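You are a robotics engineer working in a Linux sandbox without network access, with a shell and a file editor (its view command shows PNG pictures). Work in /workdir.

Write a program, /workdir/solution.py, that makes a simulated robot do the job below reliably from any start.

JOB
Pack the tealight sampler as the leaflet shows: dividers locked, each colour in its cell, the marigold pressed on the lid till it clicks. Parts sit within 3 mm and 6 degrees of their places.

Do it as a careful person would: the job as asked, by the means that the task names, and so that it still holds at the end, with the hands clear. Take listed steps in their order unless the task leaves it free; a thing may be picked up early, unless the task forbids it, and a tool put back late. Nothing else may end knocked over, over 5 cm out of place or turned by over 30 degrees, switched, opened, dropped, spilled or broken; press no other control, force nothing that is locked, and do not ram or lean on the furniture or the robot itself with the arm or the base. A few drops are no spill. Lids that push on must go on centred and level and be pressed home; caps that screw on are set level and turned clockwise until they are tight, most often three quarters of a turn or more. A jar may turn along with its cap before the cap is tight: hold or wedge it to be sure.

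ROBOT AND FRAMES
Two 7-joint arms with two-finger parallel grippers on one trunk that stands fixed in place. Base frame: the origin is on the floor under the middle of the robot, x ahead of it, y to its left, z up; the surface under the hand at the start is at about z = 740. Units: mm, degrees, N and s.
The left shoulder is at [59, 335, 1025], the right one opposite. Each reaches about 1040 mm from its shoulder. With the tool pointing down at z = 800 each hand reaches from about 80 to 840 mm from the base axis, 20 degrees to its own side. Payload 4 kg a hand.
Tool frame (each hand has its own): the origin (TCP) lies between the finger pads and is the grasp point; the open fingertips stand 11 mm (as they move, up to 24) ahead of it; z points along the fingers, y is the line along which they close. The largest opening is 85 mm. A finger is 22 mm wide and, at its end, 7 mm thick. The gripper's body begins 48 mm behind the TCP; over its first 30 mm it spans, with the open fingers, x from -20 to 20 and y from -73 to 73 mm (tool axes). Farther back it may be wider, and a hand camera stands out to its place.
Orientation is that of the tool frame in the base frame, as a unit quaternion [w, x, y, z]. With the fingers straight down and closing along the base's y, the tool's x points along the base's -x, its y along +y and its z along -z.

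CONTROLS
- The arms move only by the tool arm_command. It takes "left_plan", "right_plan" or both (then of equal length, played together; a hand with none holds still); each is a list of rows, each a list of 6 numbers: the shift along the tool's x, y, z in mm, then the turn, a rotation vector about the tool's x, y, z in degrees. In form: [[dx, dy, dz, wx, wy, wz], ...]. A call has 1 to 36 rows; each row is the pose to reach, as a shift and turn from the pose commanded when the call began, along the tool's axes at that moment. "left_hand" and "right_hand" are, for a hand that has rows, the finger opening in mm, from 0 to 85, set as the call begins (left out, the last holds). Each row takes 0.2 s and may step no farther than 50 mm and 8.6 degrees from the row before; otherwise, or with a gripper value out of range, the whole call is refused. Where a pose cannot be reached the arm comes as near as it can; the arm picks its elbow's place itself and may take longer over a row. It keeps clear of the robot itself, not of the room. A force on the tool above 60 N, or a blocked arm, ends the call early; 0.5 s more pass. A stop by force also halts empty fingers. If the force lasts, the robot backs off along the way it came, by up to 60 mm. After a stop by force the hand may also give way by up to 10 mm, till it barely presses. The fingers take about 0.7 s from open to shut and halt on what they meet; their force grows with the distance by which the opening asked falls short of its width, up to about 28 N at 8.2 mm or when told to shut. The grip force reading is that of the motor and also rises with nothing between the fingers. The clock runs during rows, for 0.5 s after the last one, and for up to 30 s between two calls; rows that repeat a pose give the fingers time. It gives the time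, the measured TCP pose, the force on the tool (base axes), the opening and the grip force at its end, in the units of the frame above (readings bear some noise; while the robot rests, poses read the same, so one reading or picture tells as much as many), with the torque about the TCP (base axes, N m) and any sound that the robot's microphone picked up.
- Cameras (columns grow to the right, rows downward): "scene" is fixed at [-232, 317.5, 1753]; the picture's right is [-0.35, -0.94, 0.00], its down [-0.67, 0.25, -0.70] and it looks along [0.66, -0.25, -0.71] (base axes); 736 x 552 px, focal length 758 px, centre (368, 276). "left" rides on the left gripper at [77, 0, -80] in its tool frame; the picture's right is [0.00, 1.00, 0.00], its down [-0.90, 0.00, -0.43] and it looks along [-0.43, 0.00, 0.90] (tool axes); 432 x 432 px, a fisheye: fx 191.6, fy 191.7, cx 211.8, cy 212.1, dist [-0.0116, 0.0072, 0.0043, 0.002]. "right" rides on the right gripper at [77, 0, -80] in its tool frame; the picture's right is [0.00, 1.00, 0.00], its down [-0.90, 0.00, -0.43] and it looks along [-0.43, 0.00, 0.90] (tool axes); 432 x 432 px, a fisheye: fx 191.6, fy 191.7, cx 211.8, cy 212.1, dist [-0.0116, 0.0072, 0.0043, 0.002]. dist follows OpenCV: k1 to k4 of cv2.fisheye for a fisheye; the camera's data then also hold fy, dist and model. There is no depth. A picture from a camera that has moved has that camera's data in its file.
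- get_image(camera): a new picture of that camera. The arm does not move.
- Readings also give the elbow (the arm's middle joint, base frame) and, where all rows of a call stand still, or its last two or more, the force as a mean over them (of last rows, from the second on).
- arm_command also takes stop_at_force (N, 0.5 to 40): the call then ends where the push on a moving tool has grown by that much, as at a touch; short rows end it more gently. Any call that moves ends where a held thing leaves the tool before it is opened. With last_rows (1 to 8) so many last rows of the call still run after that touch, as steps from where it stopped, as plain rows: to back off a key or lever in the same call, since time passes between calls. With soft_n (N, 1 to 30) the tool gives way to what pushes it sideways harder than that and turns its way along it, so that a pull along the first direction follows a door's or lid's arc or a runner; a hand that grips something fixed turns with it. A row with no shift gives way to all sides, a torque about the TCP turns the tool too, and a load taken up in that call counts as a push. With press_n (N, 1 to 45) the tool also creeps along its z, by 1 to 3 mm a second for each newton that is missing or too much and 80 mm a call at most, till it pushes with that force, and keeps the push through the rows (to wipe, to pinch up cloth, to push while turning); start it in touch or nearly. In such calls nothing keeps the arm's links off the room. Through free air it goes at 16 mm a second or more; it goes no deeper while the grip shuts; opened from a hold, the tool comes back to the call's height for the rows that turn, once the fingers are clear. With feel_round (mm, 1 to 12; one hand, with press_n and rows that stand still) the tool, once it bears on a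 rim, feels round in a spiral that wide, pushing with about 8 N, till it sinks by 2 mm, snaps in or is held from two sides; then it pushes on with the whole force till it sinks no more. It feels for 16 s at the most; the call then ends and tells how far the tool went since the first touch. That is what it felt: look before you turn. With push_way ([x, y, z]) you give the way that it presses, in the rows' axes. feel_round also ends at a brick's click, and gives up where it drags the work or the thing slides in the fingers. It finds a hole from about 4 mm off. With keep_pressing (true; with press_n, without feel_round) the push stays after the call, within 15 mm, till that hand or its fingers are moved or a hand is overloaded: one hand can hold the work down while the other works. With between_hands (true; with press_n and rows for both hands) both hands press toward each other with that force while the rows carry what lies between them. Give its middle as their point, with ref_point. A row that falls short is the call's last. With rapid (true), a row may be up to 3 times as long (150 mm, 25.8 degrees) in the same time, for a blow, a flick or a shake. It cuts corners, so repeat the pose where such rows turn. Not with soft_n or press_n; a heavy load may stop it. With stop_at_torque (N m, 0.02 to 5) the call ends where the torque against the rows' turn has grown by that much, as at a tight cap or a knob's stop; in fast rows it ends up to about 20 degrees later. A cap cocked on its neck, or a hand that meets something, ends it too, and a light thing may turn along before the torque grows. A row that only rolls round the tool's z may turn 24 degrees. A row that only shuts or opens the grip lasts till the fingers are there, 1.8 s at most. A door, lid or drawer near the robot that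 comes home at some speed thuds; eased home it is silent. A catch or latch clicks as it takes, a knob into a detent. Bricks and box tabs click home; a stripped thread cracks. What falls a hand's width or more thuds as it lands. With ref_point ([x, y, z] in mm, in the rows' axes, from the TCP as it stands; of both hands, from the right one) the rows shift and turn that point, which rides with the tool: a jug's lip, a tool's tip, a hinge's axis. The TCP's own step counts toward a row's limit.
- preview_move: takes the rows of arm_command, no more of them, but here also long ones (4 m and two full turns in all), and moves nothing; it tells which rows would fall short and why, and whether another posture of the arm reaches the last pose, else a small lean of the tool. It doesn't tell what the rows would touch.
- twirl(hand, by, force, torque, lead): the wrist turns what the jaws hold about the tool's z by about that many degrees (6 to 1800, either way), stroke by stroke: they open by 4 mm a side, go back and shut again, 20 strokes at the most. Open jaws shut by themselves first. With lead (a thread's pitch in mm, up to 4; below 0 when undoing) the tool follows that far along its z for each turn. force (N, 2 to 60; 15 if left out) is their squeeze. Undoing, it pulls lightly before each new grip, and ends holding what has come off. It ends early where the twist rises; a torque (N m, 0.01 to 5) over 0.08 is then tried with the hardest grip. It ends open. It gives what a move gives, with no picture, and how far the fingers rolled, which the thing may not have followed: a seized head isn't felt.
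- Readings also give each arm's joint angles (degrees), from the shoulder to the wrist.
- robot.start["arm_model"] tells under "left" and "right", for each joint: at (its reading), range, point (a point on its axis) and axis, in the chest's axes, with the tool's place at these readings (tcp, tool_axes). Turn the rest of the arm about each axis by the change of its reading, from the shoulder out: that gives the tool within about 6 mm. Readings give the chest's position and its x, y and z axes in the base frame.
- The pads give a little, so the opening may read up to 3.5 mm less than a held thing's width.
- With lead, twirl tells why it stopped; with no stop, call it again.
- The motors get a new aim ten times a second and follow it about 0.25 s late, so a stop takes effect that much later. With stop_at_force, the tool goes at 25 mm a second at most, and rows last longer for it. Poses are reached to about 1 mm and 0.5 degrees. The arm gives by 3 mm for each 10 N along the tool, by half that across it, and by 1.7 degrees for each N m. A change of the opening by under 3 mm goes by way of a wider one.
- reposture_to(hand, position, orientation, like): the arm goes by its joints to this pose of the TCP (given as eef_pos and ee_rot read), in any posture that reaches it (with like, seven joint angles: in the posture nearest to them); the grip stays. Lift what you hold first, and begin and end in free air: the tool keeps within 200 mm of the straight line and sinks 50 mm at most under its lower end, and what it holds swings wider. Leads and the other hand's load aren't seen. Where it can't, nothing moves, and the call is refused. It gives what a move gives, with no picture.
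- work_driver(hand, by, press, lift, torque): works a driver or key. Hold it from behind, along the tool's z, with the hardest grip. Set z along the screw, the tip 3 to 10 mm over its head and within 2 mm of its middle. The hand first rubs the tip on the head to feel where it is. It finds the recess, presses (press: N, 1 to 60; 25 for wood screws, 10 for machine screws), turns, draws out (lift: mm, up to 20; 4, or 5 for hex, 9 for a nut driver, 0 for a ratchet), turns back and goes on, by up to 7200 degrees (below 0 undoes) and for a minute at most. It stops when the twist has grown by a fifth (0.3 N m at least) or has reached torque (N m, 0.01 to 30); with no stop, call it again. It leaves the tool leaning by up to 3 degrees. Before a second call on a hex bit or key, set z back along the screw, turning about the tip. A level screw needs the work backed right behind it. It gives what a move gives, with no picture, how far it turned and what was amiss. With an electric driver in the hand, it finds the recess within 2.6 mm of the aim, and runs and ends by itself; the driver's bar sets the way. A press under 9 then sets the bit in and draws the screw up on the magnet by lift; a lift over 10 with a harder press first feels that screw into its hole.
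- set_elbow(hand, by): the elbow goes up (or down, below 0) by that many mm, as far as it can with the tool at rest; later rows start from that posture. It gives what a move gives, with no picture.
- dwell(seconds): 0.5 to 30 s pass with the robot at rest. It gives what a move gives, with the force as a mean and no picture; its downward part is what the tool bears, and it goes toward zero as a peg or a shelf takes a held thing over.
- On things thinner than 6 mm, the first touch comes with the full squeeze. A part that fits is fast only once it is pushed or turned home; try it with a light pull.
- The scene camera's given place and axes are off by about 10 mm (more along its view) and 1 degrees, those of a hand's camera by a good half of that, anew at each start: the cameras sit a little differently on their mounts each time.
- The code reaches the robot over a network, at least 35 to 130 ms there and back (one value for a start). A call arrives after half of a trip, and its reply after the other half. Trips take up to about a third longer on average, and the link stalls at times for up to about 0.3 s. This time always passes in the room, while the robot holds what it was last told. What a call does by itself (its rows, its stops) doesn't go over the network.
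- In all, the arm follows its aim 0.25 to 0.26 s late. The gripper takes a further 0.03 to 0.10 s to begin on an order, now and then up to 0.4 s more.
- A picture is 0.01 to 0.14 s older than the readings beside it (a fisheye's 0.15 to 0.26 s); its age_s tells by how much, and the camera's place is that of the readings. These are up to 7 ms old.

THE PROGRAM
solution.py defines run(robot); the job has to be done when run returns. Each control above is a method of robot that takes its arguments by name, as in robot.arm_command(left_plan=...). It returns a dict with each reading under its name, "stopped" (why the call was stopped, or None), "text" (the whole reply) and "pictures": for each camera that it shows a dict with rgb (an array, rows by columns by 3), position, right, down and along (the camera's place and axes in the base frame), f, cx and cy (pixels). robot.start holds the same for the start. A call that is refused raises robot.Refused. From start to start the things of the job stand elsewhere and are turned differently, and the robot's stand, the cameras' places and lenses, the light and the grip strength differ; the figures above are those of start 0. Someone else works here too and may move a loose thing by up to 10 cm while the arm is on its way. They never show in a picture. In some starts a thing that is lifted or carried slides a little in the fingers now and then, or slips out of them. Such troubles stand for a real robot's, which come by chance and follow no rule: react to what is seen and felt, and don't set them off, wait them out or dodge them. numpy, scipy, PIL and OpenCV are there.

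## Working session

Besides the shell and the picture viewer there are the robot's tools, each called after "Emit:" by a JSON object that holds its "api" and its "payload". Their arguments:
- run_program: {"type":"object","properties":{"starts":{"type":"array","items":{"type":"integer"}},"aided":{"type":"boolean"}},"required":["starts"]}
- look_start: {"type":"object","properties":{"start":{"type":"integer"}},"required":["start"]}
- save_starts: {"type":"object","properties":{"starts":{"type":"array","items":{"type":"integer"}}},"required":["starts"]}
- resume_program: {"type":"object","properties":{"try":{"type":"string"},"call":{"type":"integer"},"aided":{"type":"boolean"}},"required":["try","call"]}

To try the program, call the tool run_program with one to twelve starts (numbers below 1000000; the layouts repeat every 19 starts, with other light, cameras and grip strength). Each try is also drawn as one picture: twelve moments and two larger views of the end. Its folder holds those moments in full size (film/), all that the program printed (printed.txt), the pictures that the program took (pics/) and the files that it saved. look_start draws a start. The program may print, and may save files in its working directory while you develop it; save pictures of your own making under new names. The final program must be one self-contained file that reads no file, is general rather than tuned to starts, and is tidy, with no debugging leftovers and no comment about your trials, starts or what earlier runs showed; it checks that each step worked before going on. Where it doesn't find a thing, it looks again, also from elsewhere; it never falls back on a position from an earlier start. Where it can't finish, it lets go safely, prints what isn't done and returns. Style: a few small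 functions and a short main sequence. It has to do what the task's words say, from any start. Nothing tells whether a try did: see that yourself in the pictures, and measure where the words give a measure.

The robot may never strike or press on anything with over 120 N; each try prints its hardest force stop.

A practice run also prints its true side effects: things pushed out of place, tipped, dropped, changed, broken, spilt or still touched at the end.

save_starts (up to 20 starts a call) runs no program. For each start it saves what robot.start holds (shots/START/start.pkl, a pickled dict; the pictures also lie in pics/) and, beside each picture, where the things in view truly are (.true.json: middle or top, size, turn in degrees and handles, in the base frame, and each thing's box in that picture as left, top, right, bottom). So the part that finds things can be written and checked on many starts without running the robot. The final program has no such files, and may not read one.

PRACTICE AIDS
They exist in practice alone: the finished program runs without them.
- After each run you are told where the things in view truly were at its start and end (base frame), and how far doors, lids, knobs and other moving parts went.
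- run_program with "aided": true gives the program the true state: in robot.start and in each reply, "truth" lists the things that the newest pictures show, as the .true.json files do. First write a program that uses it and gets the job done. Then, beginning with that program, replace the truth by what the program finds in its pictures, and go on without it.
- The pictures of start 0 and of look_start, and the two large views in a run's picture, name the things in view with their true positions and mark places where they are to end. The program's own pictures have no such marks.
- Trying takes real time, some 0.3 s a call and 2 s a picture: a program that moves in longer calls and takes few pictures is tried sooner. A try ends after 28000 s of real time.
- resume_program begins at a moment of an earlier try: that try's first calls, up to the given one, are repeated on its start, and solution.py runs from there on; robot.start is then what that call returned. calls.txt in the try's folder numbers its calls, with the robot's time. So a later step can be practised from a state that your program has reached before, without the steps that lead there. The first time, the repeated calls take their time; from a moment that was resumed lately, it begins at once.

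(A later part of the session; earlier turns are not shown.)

```bash
cd /workdir && cat src/d_arm.py src/e_bench.py
```

```text
# ---------------------------------------------------------------- the arm

SHOULDER, LEFT_SHOULDER = np.array([60.0, -330.0, 1025.0]), np.array([60.0, 335.0, 1025.0])
UPPER_ARM, FOREARM, WRIST_TO_TCP = 421.0, 314.5, 309.5
NEAREST, FARTHEST = 255.0, 728.0
OUT_OF_REACH = 1000.0


def pointing_down(heading, lean=0.0):
    """A tool whose camera side faces the heading and whose fingers lean that way by lean."""
    return spin(heading) @ pitch(-lean) @ roll(180)


def wrist(pose):
    return pose[..., :3, 3] - WRIST_TO_TCP * pose[..., :3, 2] - SHOULDER


def joints(pose):
    """The six angles that bring the tool to a pose with the elbow straight up."""
    reach = wrist(pose)
    span = np.clip(norm(reach, axis=-1), 150, UPPER_ARM + FOREARM - 0.01)
    elbow = np.degrees(np.arccos((span ** 2 - UPPER_ARM ** 2 - FOREARM ** 2) / (2 * UPPER_ARM * FOREARM)))
    lift = np.degrees(np.arccos(reach[..., 2] / norm(reach, axis=-1))
                      - np.arccos((span ** 2 + UPPER_ARM ** 2 - FOREARM ** 2) / (2 * UPPER_ARM * span)))
    rest = pitch(-lift - elbow) @ spin(-bearing(reach)) @ pose @ spin(180)
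    bend = np.degrees(np.arccos(np.clip(rest[..., 2, 2], -1, 1)))
    turn = bearing(rest[..., 2, :2] * (-1, 1))
    return np.stack([bearing(reach), lift, elbow, bearing(rest[..., 2]), bend, turn], -1)


def tool_pose(angles):
    pan, lift, elbow, twist, bend, turn = angles.T
    return (shift(*SHOULDER) @ spin(pan) @ pitch(lift) @ shift(z=UPPER_ARM) @ pitch(elbow) @ shift(z=FOREARM)
            @ spin(twist) @ pitch(bend) @ spin(turn - 180) @ shift(z=WRIST_TO_TCP))


def strain(pose):
    """Nought for an easy pose, growing towards the arm's limits, OUT_OF_REACH or more past them."""
    span = norm(wrist(pose), axis=-1)
    _, lift, _, twist, bend, turn = np.moveaxis(joints(pose), -1, 0)
    used = np.array([1 + (span - FARTHEST) / 40, 1 + (NEAREST - span) / 50, (20 - lift) / 20, (32 - bend) / 20,
                     (bend - 95) / 18, (np.abs(twist) - 60) / 80, (np.abs(turn) - 70) / 75]).clip(0)
    return (used ** 2 + OUT_OF_REACH * (used > 1.001)).sum(0)


def within_reach(poses):
    """The poses, shifted on the level until the wrist can get there."""
    reach = wrist(poses)
    out = norm(reach[..., :2], axis=-1)
    limits = [np.sqrt(np.maximum(span ** 2 - reach[..., 2] ** 2, 1)) for span in (NEAREST, FARTHEST)]
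    return frame(reach * (1, 1, 0) * (np.clip(out, *limits) / out - 1)[..., None]) @ poses


def hand_points(opening):
    """Points on the hand's skin, in the tool frame."""
    tip, half = fingertip(opening), opening / 2
    rings = np.array([(11, half, tip), (11, half + 7, tip), (11, half + 9, tip - 12), (11, half + 12, tip - 25),
                      (14, half + 30, tip - 45), (20, half + 31, -48), (38, 40, -78), (42, 42, -160), (45, 45, -300)])
    camera = [CAMERA + (x, y, z) for x in (-20, 22) for y in (-22, 22) for z in (-20, 18)]
    return np.vstack([rings * (x, y, 1) for x in (-1, 0, 1) for y in (-1, 1)] + camera)


def in_steps(poses, step):
    """A path through the poses, from the second on, in steps that one row may take."""
    path = []
    for start, end in zip(poses, poses[1:]):
        row = as_row(inv(start) @ end)
        count = int(max(norm(row[:3]) / step, norm(row[3:]) / 8)) + 1
        path += [start @ frame(row[:3] * k / count, row[3:] * k / count) for k in range(1, count + 1)]
    return path


class Hand:
    """One hand. pose is where it reads, aim where it is without the joints' play.

    load is the thing it holds, posed in the tool frame; lost is a load that has left the fingers.
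    """

    def __init__(self, robot, side):
        self.robot, self.side, self.lens = robot, side, np.zeros(7)
        self.load = self.lost = None
        self.note(robot.start)

    def note(self, reply, wanted=None):
        turn = Rotation.from_quat(np.roll(reply[self.side + "_ee_rot"], -1)).as_rotvec(degrees=True)
        self.pose = self.aim = frame(reply[self.side + "_eef_pos"], turn)
        self.opening, self.angles = reply[self.side + "_finger_gap"], reply[self.side + "_joint angles"]
        self.stopped, self.heard = reply.get("stopped") or "", reply.get("heard") or ""
        if wanted is not None and not self.stopped and close_by(wanted, self.pose, 2, 0.6):
            error = as_row(inv(wanted) @ self.pose)
            self.aim = wanted @ frame(0.4 * error[:3], 0.4 * error[3:])
        if self.load and (self.opening < 0.5 * GRIPS[self.load.shape].width or "left the tool" in self.stopped):
            self.lost, self.load = Thing(self.load.shape, self.pose @ self.load.pose), None
            raise Trouble(f"the {self.lost.shape.name} left the fingers")

    def follow(self, poses, step=45, opening=None, **options):
        path = in_steps([self.aim, *poses], step)
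        if opening is not None:
            options[self.side + "_hand"] = float(opening)
        for first in range(0, len(path), 36):
            part = path[first:first + 36]
            options[self.side + "_plan"] = [as_row(inv(self.aim) @ pose).tolist() for pose in part]
            self.note(self.robot.arm_command(**options), part[-1])
            if self.stopped:
                break

    def settle(self, pose, step=10):
        self.follow([pose, pose], step)
        self.check_arrival(pose)

    def check_arrival(self, pose):
        if self.stopped or not close_by(self.pose, pose, 6, 2):
            raise Trouble("the arm did not get where it was sent")

    def touch(self, pose, beyond=0, force=4):
        """Creeps down to a pose or beyond it, but stops on what it meets. Gives the height left."""
        self.follow([shift(z=-beyond) @ pose], step=2.5, stop_at_force=force)
        return self.pose[2, 3] - pose[2, 3]

    def press(self, force, path, **options):
        """Presses straight down while the tool follows a level path."""
        self.follow(path, press_n=force, push_way=(-self.aim[2, :3]).tolist(), **options)

    def set_fingers(self, opening):
        self.follow([self.aim] * 2, opening=opening)

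    def reposture(self, pose):
        """Goes to a pose by the joints, ending with the elbow up."""
        own_shoulder = shift(*(SHOULDER - LEFT_SHOULDER) * (self.side == "left"))
        pan, lift, elbow, twist, bend, turn = joints(own_shoulder @ pose).tolist()
        self.note(self.robot.reposture_to(
            hand=self.side, position=pose[:3, 3].tolist(), like=[pan, lift, 0, elbow, -twist, bend, -turn],
            orientation=np.roll(Rotation.from_matrix(pose[:3, :3]).as_quat(), 1).tolist()), pose)

    def straighten(self):
        """Takes an easy posture high above the bench."""
        self.reposture(shift(*SHOULDER) @ spin(bearing(self.pose[:3, 3] - SHOULDER)) @ shift(400, 0, 40)
                       @ pointing_down(0))

    def look(self):
        picture = self.robot.get_image(camera=self.side)["pictures"][self.side]
        return View(picture, self.pose, self.opening, self.lens, self.load)

    def points(self):
        return np.vstack([hand_points(self.opening)] + ([self.load.corners()] if self.load else []))


def park(helper):
    """Swings the left hand round its shoulder, away from the bench."""
    start = helper.pose
    arm = start[:3, 3] - LEFT_SHOULDER
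    shares = np.linspace(0, 1, 21)[1:]
    radii = np.interp(shares, (0, 0.4), (norm(arm[:2]), 340))
    heights = np.interp(shares, (0, 0.3), (arm[2], 50))
    helper.follow([shift(*LEFT_SHOULDER) @ spin(bearing(arm) + share * (70 - bearing(arm))) @ shift(radius, 0, height)
                   @ spin(-bearing(arm)) @ shift(*-start[:3, 3]) @ start
                   for share, radius, height in zip(shares, radii, heights)])


# ---------------------------------------------------------------- the bench

CARRY_HEIGHT = 797.0
LEAFLET_LEAN, LEAFLET_HEIGHT = np.radians(25), 290.0
LEVEL_SLACK, FREE_SLACK = (6, 6, 0, 0, 0, 3), (5, 5, 4, 4, 4, 3)


def vantage(target, tools, distance):
    """Tool poses, turned as given, whose camera looks on a target from about straight above."""
    angle = np.clip(np.arcsin(tools[..., 2, 0]), np.radians(-10), np.radians(17))
    sight = np.stack([-np.sin(angle), 0 * angle, np.cos(angle)], -1)
    return frame(target[:3, 3] - tools[..., :3, 3]) @ tools @ frame(-CAMERA - distance * sight)


class Bench:
    """What is known to lie where, and moves of the right hand that keep clear of it."""

    def __init__(self, robot):
        self.robot, self.hand, self.helper = robot, Hand(robot, "right"), Hand(robot, "left")
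        self.mat = self.leaflet = self.tray = self.lid = None
        self.racks, self.loose, self.failed_grasps = [], [], []
        self.cells, self.closed = [None] * len(CELLS), False

    def obstacles(self, *left_out):
        things = [self.tray, self.lid, *self.racks, *self.loose]
        return [thing for thing in things if thing and thing not in left_out]

    def leaflet_gap(self, points):
        """How far points lie before or beside the leaflet, which leans back from its foot."""
        x, y, z = np.moveaxis(apply(inv(self.leaflet.pose), points), -1, 0)
        return np.maximum(z * np.sin(LEAFLET_LEAN) - y * np.cos(LEAFLET_LEAN) - 8,
                          np.abs(x) - self.leaflet.shape.length / 2 - 30)

    def open_ground(self, points, *others):
        """Which points lie on or by the mat, and not on the given things."""
        local = apply(inv(self.mat.pose), points)
        free = (np.abs(local[..., 0]) < 650) & (np.abs(local[..., 1] - 50) < 290) & (self.leaflet_gap(points) > 0)
        for thing in filter(None, others):
            free &= thing.outside(points) > 10
        return free

    def effort(self, poses, opening, obstacles):
        """A cost of tool poses: for the arm's strain, tight spots, far turns and earlier failures."""
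        points = apply(poses, hand_points(opening))
        gaps = np.array([thing.distance(points).min(-1) for thing in obstacles] + [self.leaflet_gap(points).min(-1)])
        turning = 1 - poses[..., :3, 0] @ self.hand.pose[:3, 0]
        repeats = sum((norm(poses[..., :3, 3] - failed[:3, 3], axis=-1) < 15)
                      & (norm(poses[..., :3, :3] - failed[:3, :3], axis=(-1, -2)) < 0.6) for failed in self.failed_grasps)
        return strain(poses) + (((8 - gaps).clip(0) / 4) ** 2).sum(0) + 0.3 * turning + repeats

    def cleared(self, poses):
        """The poses, raised until hand and load pass over everything."""
        points = apply(poses, self.hand.points())
        x, y, _ = np.moveaxis(apply(inv(self.leaflet.pose), points), -1, 0)
        beside = (np.abs(x) - self.leaflet.shape.length / 2 - 35).clip(0)
        roof = TABLE_TOP + np.minimum((y + 20) / np.tan(LEAFLET_LEAN), LEAFLET_HEIGHT - 6 * beside)
        rise = (np.maximum(roof, CARRY_HEIGHT) - points[..., 2]).max(-1).clip(0)
        return within_reach(frame(np.multiply.outer(rise, (0, 0, 1))) @ poses)

    def travel(self, goal, opening=None):
        """Goes up, over by the joints and down to a pose."""
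        hand = self.hand
        if hand.angles[1] < 0 or abs(hand.angles[2]) > 100:
            hand.follow([self.cleared(hand.pose)])
            hand.straighten()
        start, end = self.cleared(np.array([hand.pose, goal]))
        count = int(max(norm(end[:3, 3] - start[:3, 3]) / 28, norm(as_row(inv(start) @ end)[3:]) / 5)) + 2
        shares = (1 - np.cos(np.linspace(0, np.pi, count + 1))) / 2
        path = tool_pose(joints(start) + shares[:, None] * (joints(end) - joints(start)))
        path[:, 2, 3] = start[2, 3] + shares * (end[2, 3] - start[2, 3])
        hand.follow([*self.cleared(path), goal, goal], opening=opening)
        hand.check_arrival(goal)

    def adjust(self, goal):
        """Goes to a pose: straight if it is close by, else by way of free air."""
        if not close_by(self.hand.pose, goal, 15, 10):
            self.travel(goal)
        self.hand.settle(goal)

    def look_from(self, pose):
        self.travel(self.cleared(pose), None if self.hand.load else 85)
        return self.hand.look()

    def look_at(self, target, distance, heading=0.0, lean=0.0):
        """A view of a target; heading counts from the way from the shoulder to it."""
        leans = np.arange(-40, 55, 5)
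        wanted = vantage(target, pointing_down(bearing(target[:3, 3] - SHOULDER) + heading, leans), distance)
        poses = self.cleared(wanted)
        shifted = norm(poses[:, :3, 3] - wanted[:, :3, 3], axis=1)
        return self.look_from(poses[np.argmin(strain(poses) + ((leans - lean) / 15) ** 2 + (shifted / 40) ** 2)])

    def overview(self):
        """Views of the whole mat and its surroundings."""
        spots = [self.mat.pose @ shift(x, 20) for x in (-380, -125, 125, 380)]
        if apart(spots[-1], self.hand.pose) < apart(spots[0], self.hand.pose):
            spots.reverse()
        across = bearing(self.mat.pose[:, 1])
        return [self.look_at(spot, 340, across - bearing(spot[:3, 3] - SHOULDER), 15) for spot in spots]


# ---------------------------------------------------------------- finding things

def facing_away(pose):
    """The pose or its half turn, whichever has its y axis pointing away from the robot."""
    return pose if pose[:2, 1] @ (pose[:3, 3] - SHOULDER)[:2] > 0 else pose @ spin(180)


def find_mat(bench):
    hand = bench.hand
    views = [View(bench.robot.start["pictures"]["right"], hand.pose, hand.opening, hand.lens)]
    for turn in (-35, 10, 55, None):
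        (contrast, pose), = search(MAT, views, shift(550, -200, MAT_TOP), 450)
        pose, quality = fit(MAT, pose, views, (10, 10, 0, 0, 0, 3))
        if contrast > 0.12 and quality > 0.3:
            bench.mat = Thing(MAT, facing_away(pose))
            bench.leaflet = Thing(replace(LEAFLET, length=900), level(bench.mat.pose @ shift(y=200), TABLE_TOP))
            return
        if turn is not None:
            hand.reposture(shift(*SHOULDER) @ spin(turn) @ shift(430, 0, 50) @ pointing_down(0, 20))
            views = views[1:] + [hand.look()]
    raise Trouble("the mat was not found")


def find_leaflet(bench, views):
    """Narrows the room kept free for the leaflet down to where its foot shows."""
    (contrast, pose), = search(LEAFLET, views, level(bench.mat.pose @ shift(y=290), TABLE_TOP), 200,
                               lambda points: apply(inv(bench.mat.pose), points)[..., 1] > 215)
    if contrast > 0.09:
        bench.leaflet = Thing(LEAFLET, pose if pose[:3, 1] @ bench.mat.pose[:3, 1] > 0 else pose @ spin(180))


def find_lid(bench, views, middle, reach):
    (contrast, pose), = search(RIBBON, views, level(middle, MAT_TOP + 15), reach, bench.open_ground)
    if contrast < 0.1:
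        raise Trouble("the lid was not found")
    bench.lid = bench.lid or Thing(LID, pose)
    bench.lid.pose = pose if pose[:3, 0] @ bench.lid.pose[:3, 0] > 0 else pose @ spin(180)


def find_tray(bench, views, middle, reach):
    (contrast, pose), = search(TRAY, views, level(middle, TRAY_TOP - 4), reach,
                               lambda points: bench.open_ground(points, bench.lid))
    if contrast < 0.07:
        raise Trouble("the tray was not found")
    bench.tray = bench.tray or Thing(TRAY, pose)
    bench.tray.pose = level(pose if pose[:3, 0] @ bench.tray.pose[:3, 0] > 0 else pose @ spin(180), TRAY_TOP)


def find_dividers(bench, views):
    def allowed(points):
        inner = bench.mat.outside(points) < -30
        return inner & np.all([thing.outside(points) > 40 for thing in bench.obstacles()], axis=0)

    bench.racks, bench.loose = [], []
    for shape, (rack, rows) in RACKS.items():
        (contrast, pose), = search(shape, views, level(bench.mat.pose, MAT_TOP + 13), 400, allowed, rows=rows)
        if contrast < 0.05:
            raise Trouble(f"the {shape.name}s were not found")
        bench.racks.append(Thing(rack, level(pose, MAT_TOP + rack.height)))
        bench.loose += [Thing(shape, level(pose, MAT_TOP + 20) @ shift(y=row)) for row in rows]


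def mat_edge(bench, pose):
    """How far a spot lies beyond the mat's nearest edge, and the bearing out over that edge."""
    local = (inv(bench.mat.pose) @ pose)[:2, 3]
    past = np.abs(local) - (MAT.length / 2, MAT.width / 2)
    return past.max(), bearing(bench.mat.pose[:, past.argmax()] * local[past.argmax()])


def resting(bench, shape, pose):
    """How a disc lies at this spot: on the lid, the mat or the table, or leaning on the mat's edge."""
    (beyond, outward), radius = mat_edge(bench, pose), shape.length / 2
    if bench.lid.beside(pose) < 0:
        return level(pose, bench.lid.pose[2, 3] + shape.height)
    if not 0 < beyond < radius:
        return level(pose, shape.height + (MAT_TOP if beyond <= 0 else TABLE_TOP))
    slope = np.arcsin(MAT.height / (radius + beyond))
    top = TABLE_TOP + radius * np.sin(slope) + shape.height * np.cos(slope)
    return shift(*pose[:2, 3], top) @ spin(outward) @ pitch(np.degrees(slope))


def find_discs(bench, views, middle, reach):
    """Renews what is known of the tealights and the marigold round a place, but for those on the tray."""
    def in_sight(thing):
        return (apart(thing.pose, middle) < reach - 5 and (thing.shape is MARIGOLD or bench.tray.beside(thing.pose) > 10)
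                and any(view.sees(thing.corners()).all() for view in views))

    bench.loose = [thing for thing in bench.loose if not (thing.shape.disc and in_sight(thing))]
    for shape, least in [(colour, 0.17) for colour in TEALIGHTS] + [(MARIGOLD, 0.06)]:
        known = [thing for thing in bench.loose if thing.shape is shape]
        known += [bench.tray] * (shape is not MARIGOLD)
        known += [Thing(replace(RIBBON, length=210, width=30), bench.lid.pose)] * (shape is LAVENDER)
        for contrast, pose in search(BLOOM if shape is MARIGOLD else shape, views, level(middle, MAT_TOP + 6), reach,
                                     lambda points: bench.open_ground(points, *known), count=6):
            if contrast > least:
                bench.loose.append(Thing(shape, resting(bench, shape, pose)))


def calibrate(bench):
    """Finds how the camera really sits on the hand, from views of the tray's rim."""
    find_tray(bench, [bench.look_at(bench.tray.pose, 260)], bench.tray.pose, 150)
    views = [bench.look_at(bench.tray.pose, *stance) for stance in
             ((250, -80, 15), (160, -80, -20), (150, -10, 0), (160, 75, 30), (190, 80, -25))]
    pose, quality = fit(TRAY, bench.tray.pose, views, (20, 20, 1, 0, 0, 5), (16, 12, 8, 5, 3, 2, 2), calibrate=True)
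    if quality < 0.65:
        bench.hand.lens[:] = 0
        raise Trouble("the views of the tray do not agree")
    bench.tray.pose = pose


def survey(bench):
    views = bench.overview()
    find_leaflet(bench, views)
    find_lid(bench, views, bench.mat.pose, 600)
    find_tray(bench, views, bench.mat.pose, 400)
    calibrate(bench)
    bench.mat.pose = fit(MAT, bench.mat.pose, views, (10, 10, 0, 0, 0, 3))[0]
    find_dividers(bench, views)
    find_discs(bench, views, bench.mat.pose, 680)


def measure_tray(bench):
    """Measures the tray anew, and seeks it if it was moved. Gives the view of it."""
    for heading in (0, 40, -40):
        view = bench.look_at(bench.tray.pose, 190, heading)
        pose, quality = fit(TRAY, bench.tray.pose, [view], LEVEL_SLACK)
        if quality > 0.7 and apart(pose, bench.tray.pose) < 10:
            bench.tray.pose = pose
            return view
        find_tray(bench, [bench.look_at(bench.tray.pose, 280, heading)], bench.tray.pose, 150)
    raise Trouble("the tray could not be measured")


def read_cells(bench):
    """Notes which colour sits in each cell. A tealight elsewhere on the tray counts as loose."""
    view, tray = measure_tray(bench), bench.tray
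    bench.cells = [None] * len(CELLS)
    bench.loose = [thing for thing in bench.loose if thing.shape not in TEALIGHTS or tray.beside(thing.pose) > 10]
    for colour in TEALIGHTS:
        for contrast, pose in search(colour, [view], level(tray.pose, TRAY_TOP - 3), 130,
                                     lambda points: tray.outside(points) < 10, count=5):
            distances = [apart(pose, tray.pose @ cell) for _, cell in CELLS]
            if contrast > 0.17 and min(distances) < 7:
                bench.cells[np.argmin(distances)] = colour
            elif contrast > 0.17:
                bench.loose.append(Thing(colour, level(pose, TRAY_TOP + 12)))


def measure_disc(bench, thing, views):
    """A disc's pose and the fit's quality. One that does not lie plainly flat is tried in many ways."""
    shape = thing.shape
    flat, quality = fit(shape, thing.pose, views, (5, 5, 0, 0, 0, 0))
    beyond, outward = mat_edge(bench, flat)
    if quality > 0.72 and tilt(flat) < 1 and not -5 < beyond < shape.length / 2 + 5:
        return flat, quality
    spot = shift(*flat[:2, 3], shape.height) @ spin(outward)
    starts = [shift(z=MAT_TOP - 2) @ spot @ pitch(slope) for slope in (0, 14, 26)] + [shift(z=TABLE_TOP) @ spot]
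    if quality < 0.6:
        starts += [shift(z=TRAY_TOP) @ spot] + [shift(z=MAT_TOP + 10) @ spot @ spin(way) @ pitch(25) for way in (0, 90, 180, 270)]
    pose, quality = best_fit(shape, starts, views, (5, 5, 5, 10, 10, 0))
    lowest = Thing(shape, pose).corners()[:, 2].min()
    sinking = min((lowest - ground for ground in (TABLE_TOP, MAT_TOP)), key=abs)
    return shift(z=-sinking * (lowest < MAT_TOP + 4)) @ pose, quality


def measure(bench, thing, views):
    """Refines the pose of a thing that lies on the bench."""
    if thing.shape.disc:
        pose, quality = measure_disc(bench, thing, views)
    elif thing.shape is LID:
        pose, quality = best_fit(LID, [thing.pose @ shift(x) for x in (0, -12, 12)], views, FREE_SLACK)
    else:
        pose, quality = fit(thing.shape, thing.pose, views, LEVEL_SLACK)
    if quality < 0.5:
        raise Trouble(f"the {thing.shape.name} is not where it was")
    thing.pose = pose


def measure_load(hand, view):
    """Notes if the load has slid in the fingers."""
    load, view = hand.load, View(view.picture, view.tool, view.opening, view.lens)
    expected, play = view.tool @ load.pose, GRIPS[load.shape].play
    pose, quality = fit(load.shape, expected, [view], play)
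    if quality < 0.7:
        pose, quality = best_fit(load.shape, [pose] + [view.tool @ shift(x) @ load.pose for x in (-7, 7)], [view], play)
    if quality > 0.6 and (load.shape is LID or apart(pose, expected) > 2):
        load.pose = inv(view.tool) @ pose


def still_there(thing, view):
    pose, quality = fit(thing.shape, thing.pose, [view], (1, 1, 0, 0, 0, 0.3), (4, 3, 2))
    return quality > 0.5 and apart(pose, thing.pose) < 3


def find_stud(bench):
    """The stud's foot in the lid's frame: of its two possible corners, the one that shows brass."""
    darkness = []
    for corner in (STUD, -STUD):
        spot = bench.lid.pose @ shift(*corner[:2], 3)
        patch = plan_view([bench.look_at(spot, 140)], level_grid(spot, 9, 0.5), light)
        darkness.append(1 - ndimage.gaussian_filter(patch, 3)[14:23, 14:23].min() / np.percentile(patch, 80))
    return (STUD, -STUD)[np.argmax(darkness)]


def find_fallen(bench, shape, near):
    """Finds a divider that lies, leans or stands round a place."""
    near = level(near, MAT_TOP + 10)
    heading = (bearing(near[:, 0]) - bearing(near[:3, 3] - SHOULDER) + 90) % 180 - 90
    views = [bench.look_at(near @ shift(y=y), 190, heading) for y in (0, -80, 80)]
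    raise Trouble(f"the fallen {shape.name} was not found")
```

```bash
cd /workdir && cat src/f_steps.py src/z_harness.py; cat build.sh ed.py sm.sh dev.py
```

```text
# ---------------------------------------------------------------- picking and placing

@dataclass(frozen=True)
class Grip:
    width: float  # between the pads when they hold
    opening: float  # to come down with
    depth: float  # of the fingertips under the thing's top face
    release: float  # opening to let go with
    play: tuple = None  # how the thing may sit off in the fingers


GRIPS = {**dict.fromkeys((LONG, SHORT, WALL), Grip(2, 18, 9, 12, (2, 0.5, 0, 0, 0, 0.3))),
         **dict.fromkeys(LYING.values(), Grip(15, 28, 2, 30)),
         **dict.fromkeys(TEALIGHTS, Grip(38, 50, 9, 46, (3, 0.5, 0, 0, 0, 0))),
         LID: Grip(18, 44, -3, 36, (4, 1, 2, 1, 3, 1.5)),
         MARIGOLD: Grip(41, 56, 5.5, 52)}
HANDOVER = shift(450, -80, 900) @ spin(-60)


def turns(shape):
    """The turns about its upright axis that leave a thing's outline as it is."""
    return spin(np.arange(0, 360, 10 if shape.disc else 180))


def hold_of(shape, lean):
    """The tool's pose in the frame of a thing that it grips with that lean."""
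    grip, aside = GRIPS[shape], np.clip(0.4 * lean, -9, 9)
    depth = grip.depth - (11 - abs(aside)) * np.sin(np.radians(abs(lean)))
    return shift(z=-depth) @ pointing_down(0, lean) @ shift(aside, 0, -fingertip(grip.width))


def easiest_release(bench, shape, goal, hold):
    """Cost and pose of the tool that best brings a thing, held so, to its goal."""
    tools = goal @ turns(shape) @ hold
    bow = [Thing(BOW, bench.lid.pose @ shift(z=BOW.height))] if shape is MARIGOLD else []
    costs = bench.effort(tools, GRIPS[shape].release, bow)
    return costs.min(), tools[costs.argmin()]


def home_for(bench, goal):
    """The tool's pose that has the load at its goal."""
    load = bench.hand.load
    cost, tool = easiest_release(bench, load.shape, goal, inv(load.pose))
    if cost >= OUT_OF_REACH:
        raise Trouble(f"the place for the {load.shape.name} is out of reach")
    return tool


def plan_grasp(bench, thing, goal, others=()):
    """The hold on a thing that suits both pick and goal, and the skew with which to come at it."""
    shape, options = thing.shape, []
    ignored = (thing, bench.tray, *bench.racks) if shape in (WALL, LONG, SHORT, *LYING.values()) else (thing,)
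    obstacles = [other for other in (*bench.obstacles(*ignored), *others) if other.beside(thing.pose) > 0]
    for lean in range(-40, 65, 5):
        holds = turns(shape) @ hold_of(shape, lean)
        later = 0 if goal is None else min(easiest_release(bench, shape, goal, holds[0])[0], OUT_OF_REACH / 2)
        for skew in range(-40, 45, 5) if shape is LID else (0,):
            tools = thing.pose @ spin(skew) @ holds
            costs = bench.effort(tools, GRIPS[shape].opening, obstacles) + (tools[:, 2, 1] / 0.2) ** 2
            options.append((costs.min() + later + (lean / 30) ** 2 + (skew / 8) ** 2, holds[costs.argmin()], spin(skew)))
    cost, hold, skew = min(options, key=lambda option: option[0])
    if cost >= OUT_OF_REACH:
        raise Trouble(f"the {shape.name} is out of reach")
    return hold, skew


def nearest(bench, shape, place):
    things = [thing for thing in (*bench.loose, bench.lid) if thing.shape is shape]
    if not things:
        raise Trouble(f"no {shape.name} is in sight")
    return min(things, key=lambda thing: apart(thing.pose, place))


def inspect(bench, thing, goal):
    """Looks at a thing from close above. Gives it, or the one of its kind that now lies nearest."""
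    for _ in range(3):
        hold, skew = plan_grasp(bench, thing, goal)
        expected = thing.pose
        view = bench.look_from(vantage(expected, expected @ skew @ hold, 210 if thing.shape is LID else 150))
        if thing.shape is LID:
            find_lid(bench, [view], expected, 120)
        find_discs(bench, [view], expected, 125)
        thing = nearest(bench, thing.shape, expected)
        if apart(thing.pose, expected) < 25:
            return thing, view
    raise Trouble(f"the {thing.shape.name} could not be pinned down")


def grasp(bench, thing, goal, view=None, others=()):
    """Closes the fingers on a thing. With a view of it, takes a second look from just above it."""
    hand, shape, grip = bench.hand, thing.shape, GRIPS[thing.shape]
    above = shift(z=24 if shape is LID else grip.depth + 10)
    hold, skew = plan_grasp(bench, thing, goal, others)
    bench.travel(above @ thing.pose @ skew @ hold, grip.opening)
    if view:
        measure(bench, thing, [view, hand.look()])
        hold, skew = plan_grasp(bench, thing, goal, others)
    tool = thing.pose @ skew @ hold
    bench.adjust(above @ tool)
    bench.failed_grasps.append(tool)
    if hand.touch(tool, 3 if shape in LYING.values() else 0, force=3) > 2.5:
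        raise Trouble(f"the fingers met something on their way to the {shape.name}")
    hand.set_fingers(0)
    if not 0.6 * grip.width < hand.opening < grip.width + (7 if shape is LID else 3.5):
        raise Trouble(f"the {shape.name} was not gripped well")
    bench.failed_grasps.clear()
    hand.load = Thing(shape, frame((inv(hand.pose) @ tool)[:3, 3] * (1, 0, 1)) @ inv(hold))
    if thing in bench.loose:
        bench.loose.remove(thing)


def lift(bench):
    bench.hand.follow([shift(z=18) @ bench.hand.aim], step=6)


def pick(bench, shape, goal):
    """Takes up the nearest thing of that shape. Gives the pose in which it lay."""
    thing, view = inspect(bench, nearest(bench, shape, goal), goal)
    if shape is not LID and shape.disc:
        thing.pose = fit(shape, thing.pose, [view], (5, 5, 0, 0, 0, 0))[0]
    else:
        measure(bench, thing, [view])
    grasp(bench, thing, goal, None if shape in RACKS else view)
    lift(bench)
    return thing.pose


def let_go(bench):
    hand = bench.hand
    opening = GRIPS[hand.load.shape].release if hand.load else hand.opening + 10
    hand.load = None
    hand.set_fingers(min(opening, 85))
    hand.follow([bench.cleared(hand.aim)], step=10)


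def set_down(bench):
    """Puts the load on a free part of the mat."""
    hand, shape = bench.hand, bench.hand.load.shape
    spots = level_grid(bench.mat.pose, 400, 40).reshape(-1, 3) + (0, 0, shape.height)
    room = np.min([-bench.mat.outside(spots)] + [thing.outside(spots) for thing in bench.obstacles()
                                                 if thing.shape is not shape or shape is not LID], axis=0)
    needed = min(np.hypot(shape.length, shape.width) / 2 + 20, room.max() - 1)
    goals = [shift(*spot) @ spin(bearing(spot - SHOULDER)) for spot in spots[room > needed]]
    goal = min(goals, key=lambda goal: apart(goal, hand.pose) / 300
               + easiest_release(bench, shape, goal, inv(hand.load.pose))[0])
    home = home_for(bench, goal)
    bench.travel(shift(z=15) @ home)
    hand.touch(home, 8, force=3)
    let_go(bench)
    if shape is LID:
        bench.lid.pose = goal
    elif shape.disc:
        bench.loose.append(Thing(shape, goal))


def pick_squarely(bench, shape, goal):
    """Picks a thing. One that could only be had awkwardly is first set down within easy reach."""
    lay, hand = pick(bench, shape, goal), bench.hand
    hold = inv(hand.load.pose)
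    if (-hold[2, 2] < np.cos(np.radians(32)) or (shape is MARIGOLD and tilt(lay) > 6)
            or easiest_release(bench, shape, goal, hold)[0] > 20):
        set_down(bench)
        pick(bench, shape, goal)


def stand_up(bench, shape, goal):
    """Has the left hand turn a divider that is held flat upright, and takes it back by its top edge."""
    hand, helper = bench.hand, bench.helper
    parked, hold = helper.pose, inv(hand.load.pose)
    flat = HANDOVER @ shift(shape.length / 2 + 4, 0, 1) @ spin(0 if hold[0, 0] > 0 else 180)
    quarter = 90 if hold[0, 0] > 0 else -90
    standing = HANDOVER @ roll(quarter) @ inv(HANDOVER) @ flat @ inv(TOPPLED)
    try:
        helper.reposture(HANDOVER @ roll(-quarter) @ pitch(90))
        helper.set_fingers(36)
        bench.travel(frame(45 * HANDOVER[:3, 0]) @ flat @ hold)
        hand.settle(flat @ hold)
        helper.set_fingers(0)
        if not 1 < helper.opening < 4:
            raise Trouble(f"the left hand did not get the {shape.name}")
        hand.lost = Thing(shape, flat)
        let_go(bench)
        hand.settle(shift(z=50) @ hand.aim)
        helper.settle(HANDOVER @ pitch(90))
        grasp(bench, Thing(shape, standing), goal, others=[Thing(replace(MAT, length=400), HANDOVER @ shift(-230, 0, 120))])
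        hand.lost = None
    finally:
        helper.set_fingers(36)
        helper.follow([helper.aim @ shift(z=-60)], step=15)
        helper.reposture(parked)


def hover(bench, base, place, height):
    """Holds the load over a place in the frame of the tray or the lid. Gives the tool's pose for it."""
    hand = bench.hand
    bench.travel(shift(z=height) @ home_for(bench, base.pose @ place))
    view = hand.look()
    if hand.load.shape is LID:
        measure_load(hand, view)
    elif not still_there(base, view):
        (measure_box if base is bench.lid else measure_tray)(bench)
    home = home_for(bench, base.pose @ place)
    bench.adjust(shift(z=height) @ home)
    return home


def sway(hand, home, force, reach, beats=28):
    """Presses down while swaying lengthwise and across, so that a part finds its way in. Gives the height left."""
    beat = np.arange(beats)[:, None]
    waves = np.interp(beat, (0, 3, beats - 6, beats - 1), (0, 1, 1, 0)) * np.sin(np.pi * beat / (6, 2.5, 3.7))
    spot = shift(*hand.aim[:3, 3]) @ spin(bearing(home[:, 1]) + 90)
    hand.press(force, spot @ frame(waves * (*reach, 0), waves * (0, 0, 1)) @ inv(spot) @ hand.aim)
    return hand.pose[2, 3] - home[2, 3]


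def push_home(bench, shape, slot):
    """Pushes on a divider's middle with a fingertip until its top is felt at the right height."""
    hand = bench.hand
    for _ in range(4):
        measure_tray(bench)
        tools = np.array([bench.tray.pose @ slot @ turn @ shift(0, 3.5, GRIPS[shape].depth) @ hold_of(shape, lean)
                          for turn in turns(shape) for lean in range(-20, 45, 5)])
        tool = tools[np.argmin(bench.effort(tools, 0, []) + 4 * (1 + tools[:, 2, 2]))]
        bench.travel(shift(z=20) @ tool, 0)
        height = hand.touch(tool, 4, force=6)
        if abs(height) < 2:
            return
        if not 0 < height < 12:
            break
        sway(hand, tool, 5, (1.5, 1.2), beats=16)
    raise Trouble(f"the {shape.name} does not sit in its slot")


# ---------------------------------------------------------------- the steps of the leaflet

def slot_strain(trays):
    """How hard the arm finds the worst slot of a tray in each of these poses."""
    leans = np.arange(-10, 35, 5)
    return np.max([np.min([strain(trays @ slot @ turn @ hold_of(shape, lean)) + (lean / 30) ** 2
                           for turn in turns(shape) for lean in leans], axis=0)
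                   for shape, slots in SLOTS.items() for slot in slots], axis=0)


def draw_tray_near(bench):
    """Slides the tray a little nearer by its wall if a slot is hard to reach."""
    hand, tray = bench.hand, bench.tray
    if slot_strain(tray.pose) < 1.5:
        return
    measure_tray(bench)
    tray = bench.tray
    moves = np.array([(x, y, yaw) for x in range(-40, 41, 8) for y in range(-40, 41, 8) for yaw in range(-20, 21, 5)
                      if np.hypot(x, y) <= 40])
    poses = tray.pose @ frame(moves * (1, 1, 0), moves * (0, 0, 1))
    rim = apply(poses, TRAY.outline()[0])
    room = np.min([-bench.mat.outside(rim) + 40] + [thing.outside(rim) for thing in bench.obstacles(tray)], axis=(0, 2))
    goal = poses[np.argmin(slot_strain(poses) + norm(moves / (80, 80, 40), axis=1) + ((12 - room).clip(0) / 3) ** 2)]
    side = min((shift(y=y) for y in (-67.3, 67.3)), key=lambda side: apart(tray.pose @ side, frame(SHOULDER)))
    grasp(bench, Thing(WALL, tray.pose @ side), goal @ side)
    hand.settle(goal @ side @ inv(hand.load.pose), step=4)
    let_go(bench)
    tray.pose = goal
    measure_tray(bench)


def take_divider(bench, shape, goal):
    """Takes a divider by its top edge: one that has fallen if there is one, else the next from its rack."""
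    hand = bench.hand
    if not hand.lost:
        try:
            return pick(bench, shape, goal)
        except Trouble:
            hand.lost = hand.lost or nearest(bench, shape, goal)
            if hand.lost in bench.loose:
                bench.loose.remove(hand.lost)
            raise
    thing = hand.lost = find_fallen(bench, shape, hand.lost.pose)
    grasp(bench, thing, goal if thing.shape is shape else None)
    hand.lost = None
    lift(bench)
    if thing.shape is not shape:
        stand_up(bench, shape, goal)


def lock_divider(bench, shape, slot):
    hand = bench.hand
    if not hand.load:
        take_divider(bench, shape, bench.tray.pose @ slot)
    if sway(hand, hover(bench, bench.tray, slot, 27), 2.5, (3.2, 1.3)) > 11:
        raise Trouble(f"the {shape.name} does not go into its slot")
    let_go(bench)
    hand.lost = Thing(shape, bench.tray.pose @ slot)
    push_home(bench, shape, slot)


def fill_cell(bench, index):
    hand, (colour, cell) = bench.hand, CELLS[index]
    if not bench.cells[index]:
        release = shift(*cell[:2, 3], GRIPS[colour].depth + 1)
        if not hand.load:
            pick(bench, colour, bench.tray.pose @ release)
        home = hover(bench, bench.tray, release, 14)
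        if hand.touch(home, force=3) > 1.5 and sway(hand, home, 2, (3.5, 3)) > 1:
            raise Trouble(f"the {colour.name} does not go into its cell")
        let_go(bench)
        read_cells(bench)
    if bench.cells[index] is not colour:
        raise Trouble(f"a cell does not hold its {colour.name}")


def measure_box(bench):
    """Measures the lid where it sits on the tray, and checks that it is home."""
    lid, height = bench.lid, TRAY_TOP + LID_PLACE[2, 3]
    lid.pose = level(lid.pose, height)
    measure(bench, lid, [bench.look_at(lid.pose, 190, heading) for heading in (-40, 40)])
    if tilt(lid.pose) > 2 or abs(lid.pose[2, 3] - height) > 2.5:
        raise Trouble("the lid is not home")
    lid.pose = level(lid.pose, height)
    bench.tray.pose = lid.pose @ inv(LID_PLACE)
    bench.closed = True


def close_lid(bench):
    hand = bench.hand
    if bench.cells != [colour for colour, _ in CELLS]:
        raise Trouble("the cells are not filled as the leaflet shows")
    if not hand.load:
        pick_squarely(bench, LID, bench.tray.pose @ LID_PLACE)
    home = hover(bench, bench.tray, LID_PLACE, 22)
    if sway(hand, home, 2.5, (3.2, 2.5)) > 11 or abs(sway(hand, home, 15, (1, 1), beats=12)) > 4:
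        raise Trouble("the lid does not go on")
    let_go(bench)
    bench.lid.pose = bench.tray.pose @ LID_PLACE
    measure_box(bench)


def press_marigold(bench):
    hand = bench.hand
    place = shift(*find_stud(bench)[:2], MARIGOLD.height)
    pick_squarely(bench, MARIGOLD, bench.lid.pose @ place)
    hand.touch(hover(bench, bench.lid, place, 14), 2, force=3)
    if not hand.heard:
        hand.press(20, [hand.aim] * 6, feel_round=5)
    if not hand.heard:
        raise Trouble("the marigold did not click")
    let_go(bench)
    bench.look_at(bench.lid.pose, 190)


def regroup(bench):
    """After a step has failed: gets clear, and finds out anew what lies where."""
    hand = bench.hand
    if not hand.load:
        let_go(bench)
    elif hand.load.shape in (LID, MARIGOLD):
        set_down(bench)
    if hand.load:
        measure_load(hand, measure_tray(bench))
    if hand.load or not bench.loose:
        return
    views = bench.overview()
    find_lid(bench, views, bench.mat.pose, 600)
    if bench.closed:
        measure_box(bench)
    elif bench.lid.beside(bench.tray.pose) > 0:
        read_cells(bench)
    find_discs(bench, views, bench.mat.pose, 680)


def persist(step, bench, *arguments):
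    """Does a step, and does it anew from a fresh look if it fails."""
    for attempt in range(6):
        try:
            if attempt:
                regroup(bench)
            step(bench, *arguments)
            bench.hand.lost = None
            return
        except (Trouble, bench.robot.Refused) as trouble:
            print(f"Trouble: {trouble}")
    raise Trouble(step.__name__)


def give_up(bench):
    """Lays down what is held, or at least opens the fingers close above the bench."""
    try:
        if bench.hand.load:
            set_down(bench)
        let_go(bench)
    except (Trouble, bench.robot.Refused) as trouble:
        print(f"Trouble: {trouble}")
        bench.hand.load = None
        bench.hand.set_fingers(85)


def run(robot):
    bench = Bench(robot)
    try:
        park(bench.helper)
        find_mat(bench)
        bench.hand.straighten()
        persist(survey, bench)
        persist(draw_tray_near, bench)
        for shape, slots in SLOTS.items():
            for slot in slots:
                persist(lock_divider, bench, shape, slot)
        for index in sorted(range(len(CELLS)), key=lambda index: TEALIGHTS.index(CELLS[index][0])):
            persist(fill_cell, bench, index)
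        persist(close_lid, bench)
        persist(press_marigold, bench)
        print("Done.")
    except Trouble as trouble:
        print(f"Not done: {trouble}, and the steps after it")
        give_up(bench)


# ======== development harness
import pickle as _pk, time as _tm, traceback as _tb
np.set_printoptions(precision=1,suppress=True,linewidth=220)
_LOG=open('log.txt','w');_S={'n':0,'truth':None,'clock':0,'views':{},'fits':[],'bench':None,'calls':[],'q':None}
_print=print
def _log(*a): _print('%4d %4.0f'%(_S['n'],_S['clock']),*a,file=_LOG,flush=True)
def _xyy(T): return np.r_[T[:3,3],bearing(T[:,0]),tilt(T)]
class _Proxy:
    def __init__(s,r): s._r=r;s.start=r.start;s.Refused=r.Refused
    def __getattr__(s,name):
        f=getattr(s._r,name)
        def call(**kw):
            _S['n']+=1
            t0=_tm.time();r=f(**kw);_S['t_'+name[:3]]=_S.get('t_'+name[:3],0)+_tm.time()-t0;_S['clock']=r.get('clock',_S['clock'])
            _S['calls'].append((_S['n'],name,{k:(v[-1] if k.endswith('plan') else v) for k,v in kw.items()},{k:v for k,v in r.items() if k not in('pictures','truth')}))
            if r.get('truth'): _S['truth']=r['truth']
            if 'right_joint angles' in r:_S['q']=np.array(r['right_joint angles'])
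            if r.get('heard'): _log('   HEARD',r['heard'],r.get('the right tool went since the first touch',''))
            if r.get('stopped') and 'as much as was asked' not in r['stopped']: _log('   STOP',r['stopped'][:150])
            if 'right_force' in r and norm(r['right_force'])>8: _log('   FORCE',r['right_force'])
            return r
        return call
def _near(shape,T):
    L=[t for t in _S['truth'] or [] if shape.name.replace('fallen ','') in t['name']]
    if not L: return None
    c=(T@shift(z=-shape.height/2))[:3,3];t=min(L,key=lambda t:norm(t['centre']-c))
    return 'vs true %s yaw %.1f tilt %s'%(c-t['centre'],0 if shape.disc else (bearing(T[:,0])-t['yaw']+90)%180-90,t.get('tilt'))
_fit=fit
def fit(shape,pose,views,slack,*a,**k):
    lens=views[0].lens.copy()
    T,q=_fit(shape,pose,views,slack,*a,**k)
    import sys;who=sys._getframe(1).f_code.co_name
    _S['fits'].append(dict(who=who,shape=shape.name,pose=pose,views=[getattr(v,'n',0) for v in views],slack=slack,a=a,k=k,out=T,q=q,lens=lens))
    _log('  fit',who,shape.name[:5],'q%.2f'%q,_xyy(T).round().astype(int),'d',as_row(inv(pose)@T)[np.array(slack)>0],_near(shape,T) or '',np.round(views[0].lens,2).tolist() if k.get('calibrate') else '')
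    return T,q
_search=search
def search(shape,views,middle,reach,*a,**k):
    m=_search(shape,views,middle,reach,*a,**k)
    if reach>200 or not shape.disc:_log('  search',shape.name,' '.join('%.2f(%.0f,%.0f)'%(c,*T[:2,3]) for c,T in m))
    return m
def _wrap(cls,name,after):
    f=getattr(cls,name)
    def g(s,*a,**k):
        r=f(s,*a,**k);after(s,r,*a,**k);return r
    setattr(cls,name,g)
def _looked(h,v):
    v.n=_S['n'];_S['views'][v.n]=dict(pic={k:x for k,x in v.picture.items() if k!='rgb'},tool=v.tool,opening=v.opening,truth=_S['truth'],load=h.load and (h.load.shape.name,h.load.pose))
_wrap(Hand,'look',_looked)
_wrap(Hand,'touch',lambda h,r,pose,beyond=0,force=4:_log('  touch',force,'left %.1f'%r,'stopped' if h.stopped else '','err',as_row(inv(pose)@h.pose),'gap',h.opening,'q',_S['q'].round().astype(int)[2:]))
_plan=plan_grasp
def plan_grasp(bench,thing,goal,others=()):
    r=_plan(bench,thing,goal,others);T=thing.pose@r[1]@r[0]
    _log('  plan lean %.0f skew %.0f'%(np.degrees(np.arcsin(T[2,0])),bearing(r[1][:,0])),'span %.0f'%norm(wrist(T)),'effort %.1f'%bench.effort(T[None],GRIPS[thing.shape].opening,bench.obstacles(thing,*bench.racks))[0]);return r
_sway=sway
def sway(hand,home,force,*a,**k):
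    r=_sway(hand,home,force,*a,**k);_log('  sway',force,'left %.1f'%r,'err',as_row(inv(home)@hand.pose),'gap',hand.opening);return r
_persist=persist
def persist(step,bench,*a):
    _log('STEP',step.__name__,*[getattr(x,'name',x) for x in a[:1]]);_persist(step,bench,*a)
_pick=pick
def pick(bench,shape,place):
    _log('PICK',shape.name);return _pick(bench,shape,place)
_ti=Trouble.__init__
def _tinit(s,*a): _ti(s,*a);_log('TROUBLE',*a,_S['q'].round().astype(int))
Trouble.__init__=_tinit
_wrap(Bench,'__init__',lambda b,r,*a:_S.update(bench=b))
_run=run
print=lambda *a,_p=print,**k:_p(*a,**k) if k else _log('PRINT',*a)
def run(robot):
    try: _run(_Proxy(robot))
    except Exception: _log('CRASH',_tb.format_exc()[-900:])
    finally: _log('NOTE cpu %.0f'%_tm.process_time(),{k:round(v) for k,v in _S.items() if k[:2]=='t_'});_pk.dump(dict(calls=_S['calls'],views=_S['views'],fits=_S['fits'],lens=_S['bench'].hand.lens),open('dev.pkl','wb'))
#!/bin/bash
cd /workdir; cat src/[a-g]_*.py > clean.py
if [ "$1" = clean ]; then cp clean.py solution.py; else cat clean.py src/z_harness.py $1 > solution.py; fi
python3 -m py_compile solution.py; wc -l clean.py
def sub(f,*pairs):
    f='/workdir/src/'+f;s=open(f).read()
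    for a,b in pairs:
        assert s.count(a)==1,(f,a,s.count(a))
        s=s.replace(a,b)
    open(f,'w').write(s)
def func(f,name,new):
    """replace a top-level def"""
    import re
    f='/workdir/src/'+f;s=open(f).read()
    m=re.search(r'^def '+name+r'\(.*?(?=^(def |class |# ---|[A-Z_]+ =|@)|\Z)',s,re.S|re.M);assert m,name
    s=s[:m.start()]+(new.strip('\n')+('\n\n\n' if m.end()<len(s) else '\n') if new else '')+s[m.end():]
    open(f,'w').write(s)
#!/bin/bash
for d in /workdir/runs/$1*; do echo "== $d $(tail -1 $d/calls.txt)"; grep -aE "CRASH|Done|TROUBLE|SKIP|TRUTH|STOP|HEARD|NOTE" $d/log.txt | cut -c1-${2:-170} | uniq -f2 | head -${3:-14}; grep -a -v Trouble $d/printed.txt | tail -4 | cut -c1-200; done
import glob,pickle,json,time,sys,os
for f in sorted(glob.glob('/workdir/src/[a-g]_*.py')): exec(compile(open(f).read(),f,'exec'))
np.set_printoptions(precision=2,suppress=True,linewidth=200)
from mont import mont
def toolpose(r):
    T=np.eye(4);T[:3,3]=r['right_eef_pos'];T[:3,:3]=Rotation.from_quat(r['right_ee_rot'],scalar_first=True).as_matrix();return T
def startview(s):
    st=pickle.load(open(f'shots/{s}/start.pkl','rb'));return View(st['pictures']['right'],toolpose(st),85,np.zeros(7))
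def truth(s):
    T={}
    for f in glob.glob(f'shots/{s}/pics/*.true.json'):
        d=json.load(open(f))
        for t in (d if isinstance(d,list) else d.get('things',d)): T[(t['name'],tuple(t['centre']))]=t
    return list(T.values())
def pklview(f,gap,lens):
    pic,(p,R),tr=pickle.load(open(f,'rb'));T=np.eye(4);T[:3,3]=p;T[:3,:3]=R;return View(pic,T,gap,lens)
def draw(im,view,shape,pose,col=(0,0,255),k=1):
    P,N=shape.outline();u=view.project(apply(pose,P))
    for p in u: cv2.circle(im,(int((p[0]+.5)*k),int((p[1]+.5)*k)),1,col,-1)
def bgr(view,k=1):
    return cv2.resize(view.picture['rgb'][...,::-1].copy(),None,fx=k,fy=k,interpolation=cv2.INTER_CUBIC)
def xyy(T): return np.r_[T[:3,3],bearing(T[:,0]),tilt(T)]
SH={x.name:x for x in (MAT,TRAY,LID,RIBBON,LONG,SHORT,ROSE,LAVENDER,MINT,MARIGOLD,WALL,*LYING.values())}
class Run:
    def __init__(s,d):
        s.d=sorted(glob.glob(f"/workdir/runs/{d}*"))[0];s.D=pickle.load(open(s.d+'/dev.pkl','rb'));s.lens=s.D['lens'].copy();s.fits=s.D['fits'];s.V=s.D['views']
    def view(s,n,lens=None):
        v=s.V[n];f=sorted(glob.glob(s.d+'/pics/*_right.png'),key=lambda x:int(x.split('/')[-1].split('_')[0]))[list(s.V).index(n)-len(s.V)];pic=dict(v['pic'],rgb=cv2.imread(f)[...,::-1].copy())
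        w=View(pic,v['tool'],v['opening'],s.lens.copy() if lens is None else lens);w.n=n;w.truth=v['truth'];w.load=v['load'] and Thing(SH[v['load'][0]],v['load'][1]);return w
def crop(view,P,k=3,pad=25,size=None):
    u=view.project(P);lo=np.clip(u.min(0)-pad,0,431).astype(int);hi=np.clip(u.max(0)+pad,1,432).astype(int)
    if size: c=(lo+hi)//2;lo=np.clip(c-np.array(size)//2,0,432-np.array(size));hi=lo+size
    return lo,hi
def showfit(view,shape,pose,k=3,size=None,label=''):
    im=bgr(view,k)
    for part in filter(None,(shape,shape.detail)):
        P,U,A,ok=view.edges(part,pose,view.lens,2)
        for p,o in zip(view.project(apply(pose,P)),ok): cv2.circle(im,(int((p[0]+.5)*k),int((p[1]+.5)*k)),1,(0,0,255) if o else (255,0,0),-1)
    lo,hi=crop(view,apply(pose,shape.outline()[0]),size=size);im=im[lo[1]*k:hi[1]*k,lo[0]*k:hi[0]*k].copy()
    cv2.putText(im,f'{view.n} {label}',(3,14),0,.5,(0,255,255),1);return im
```

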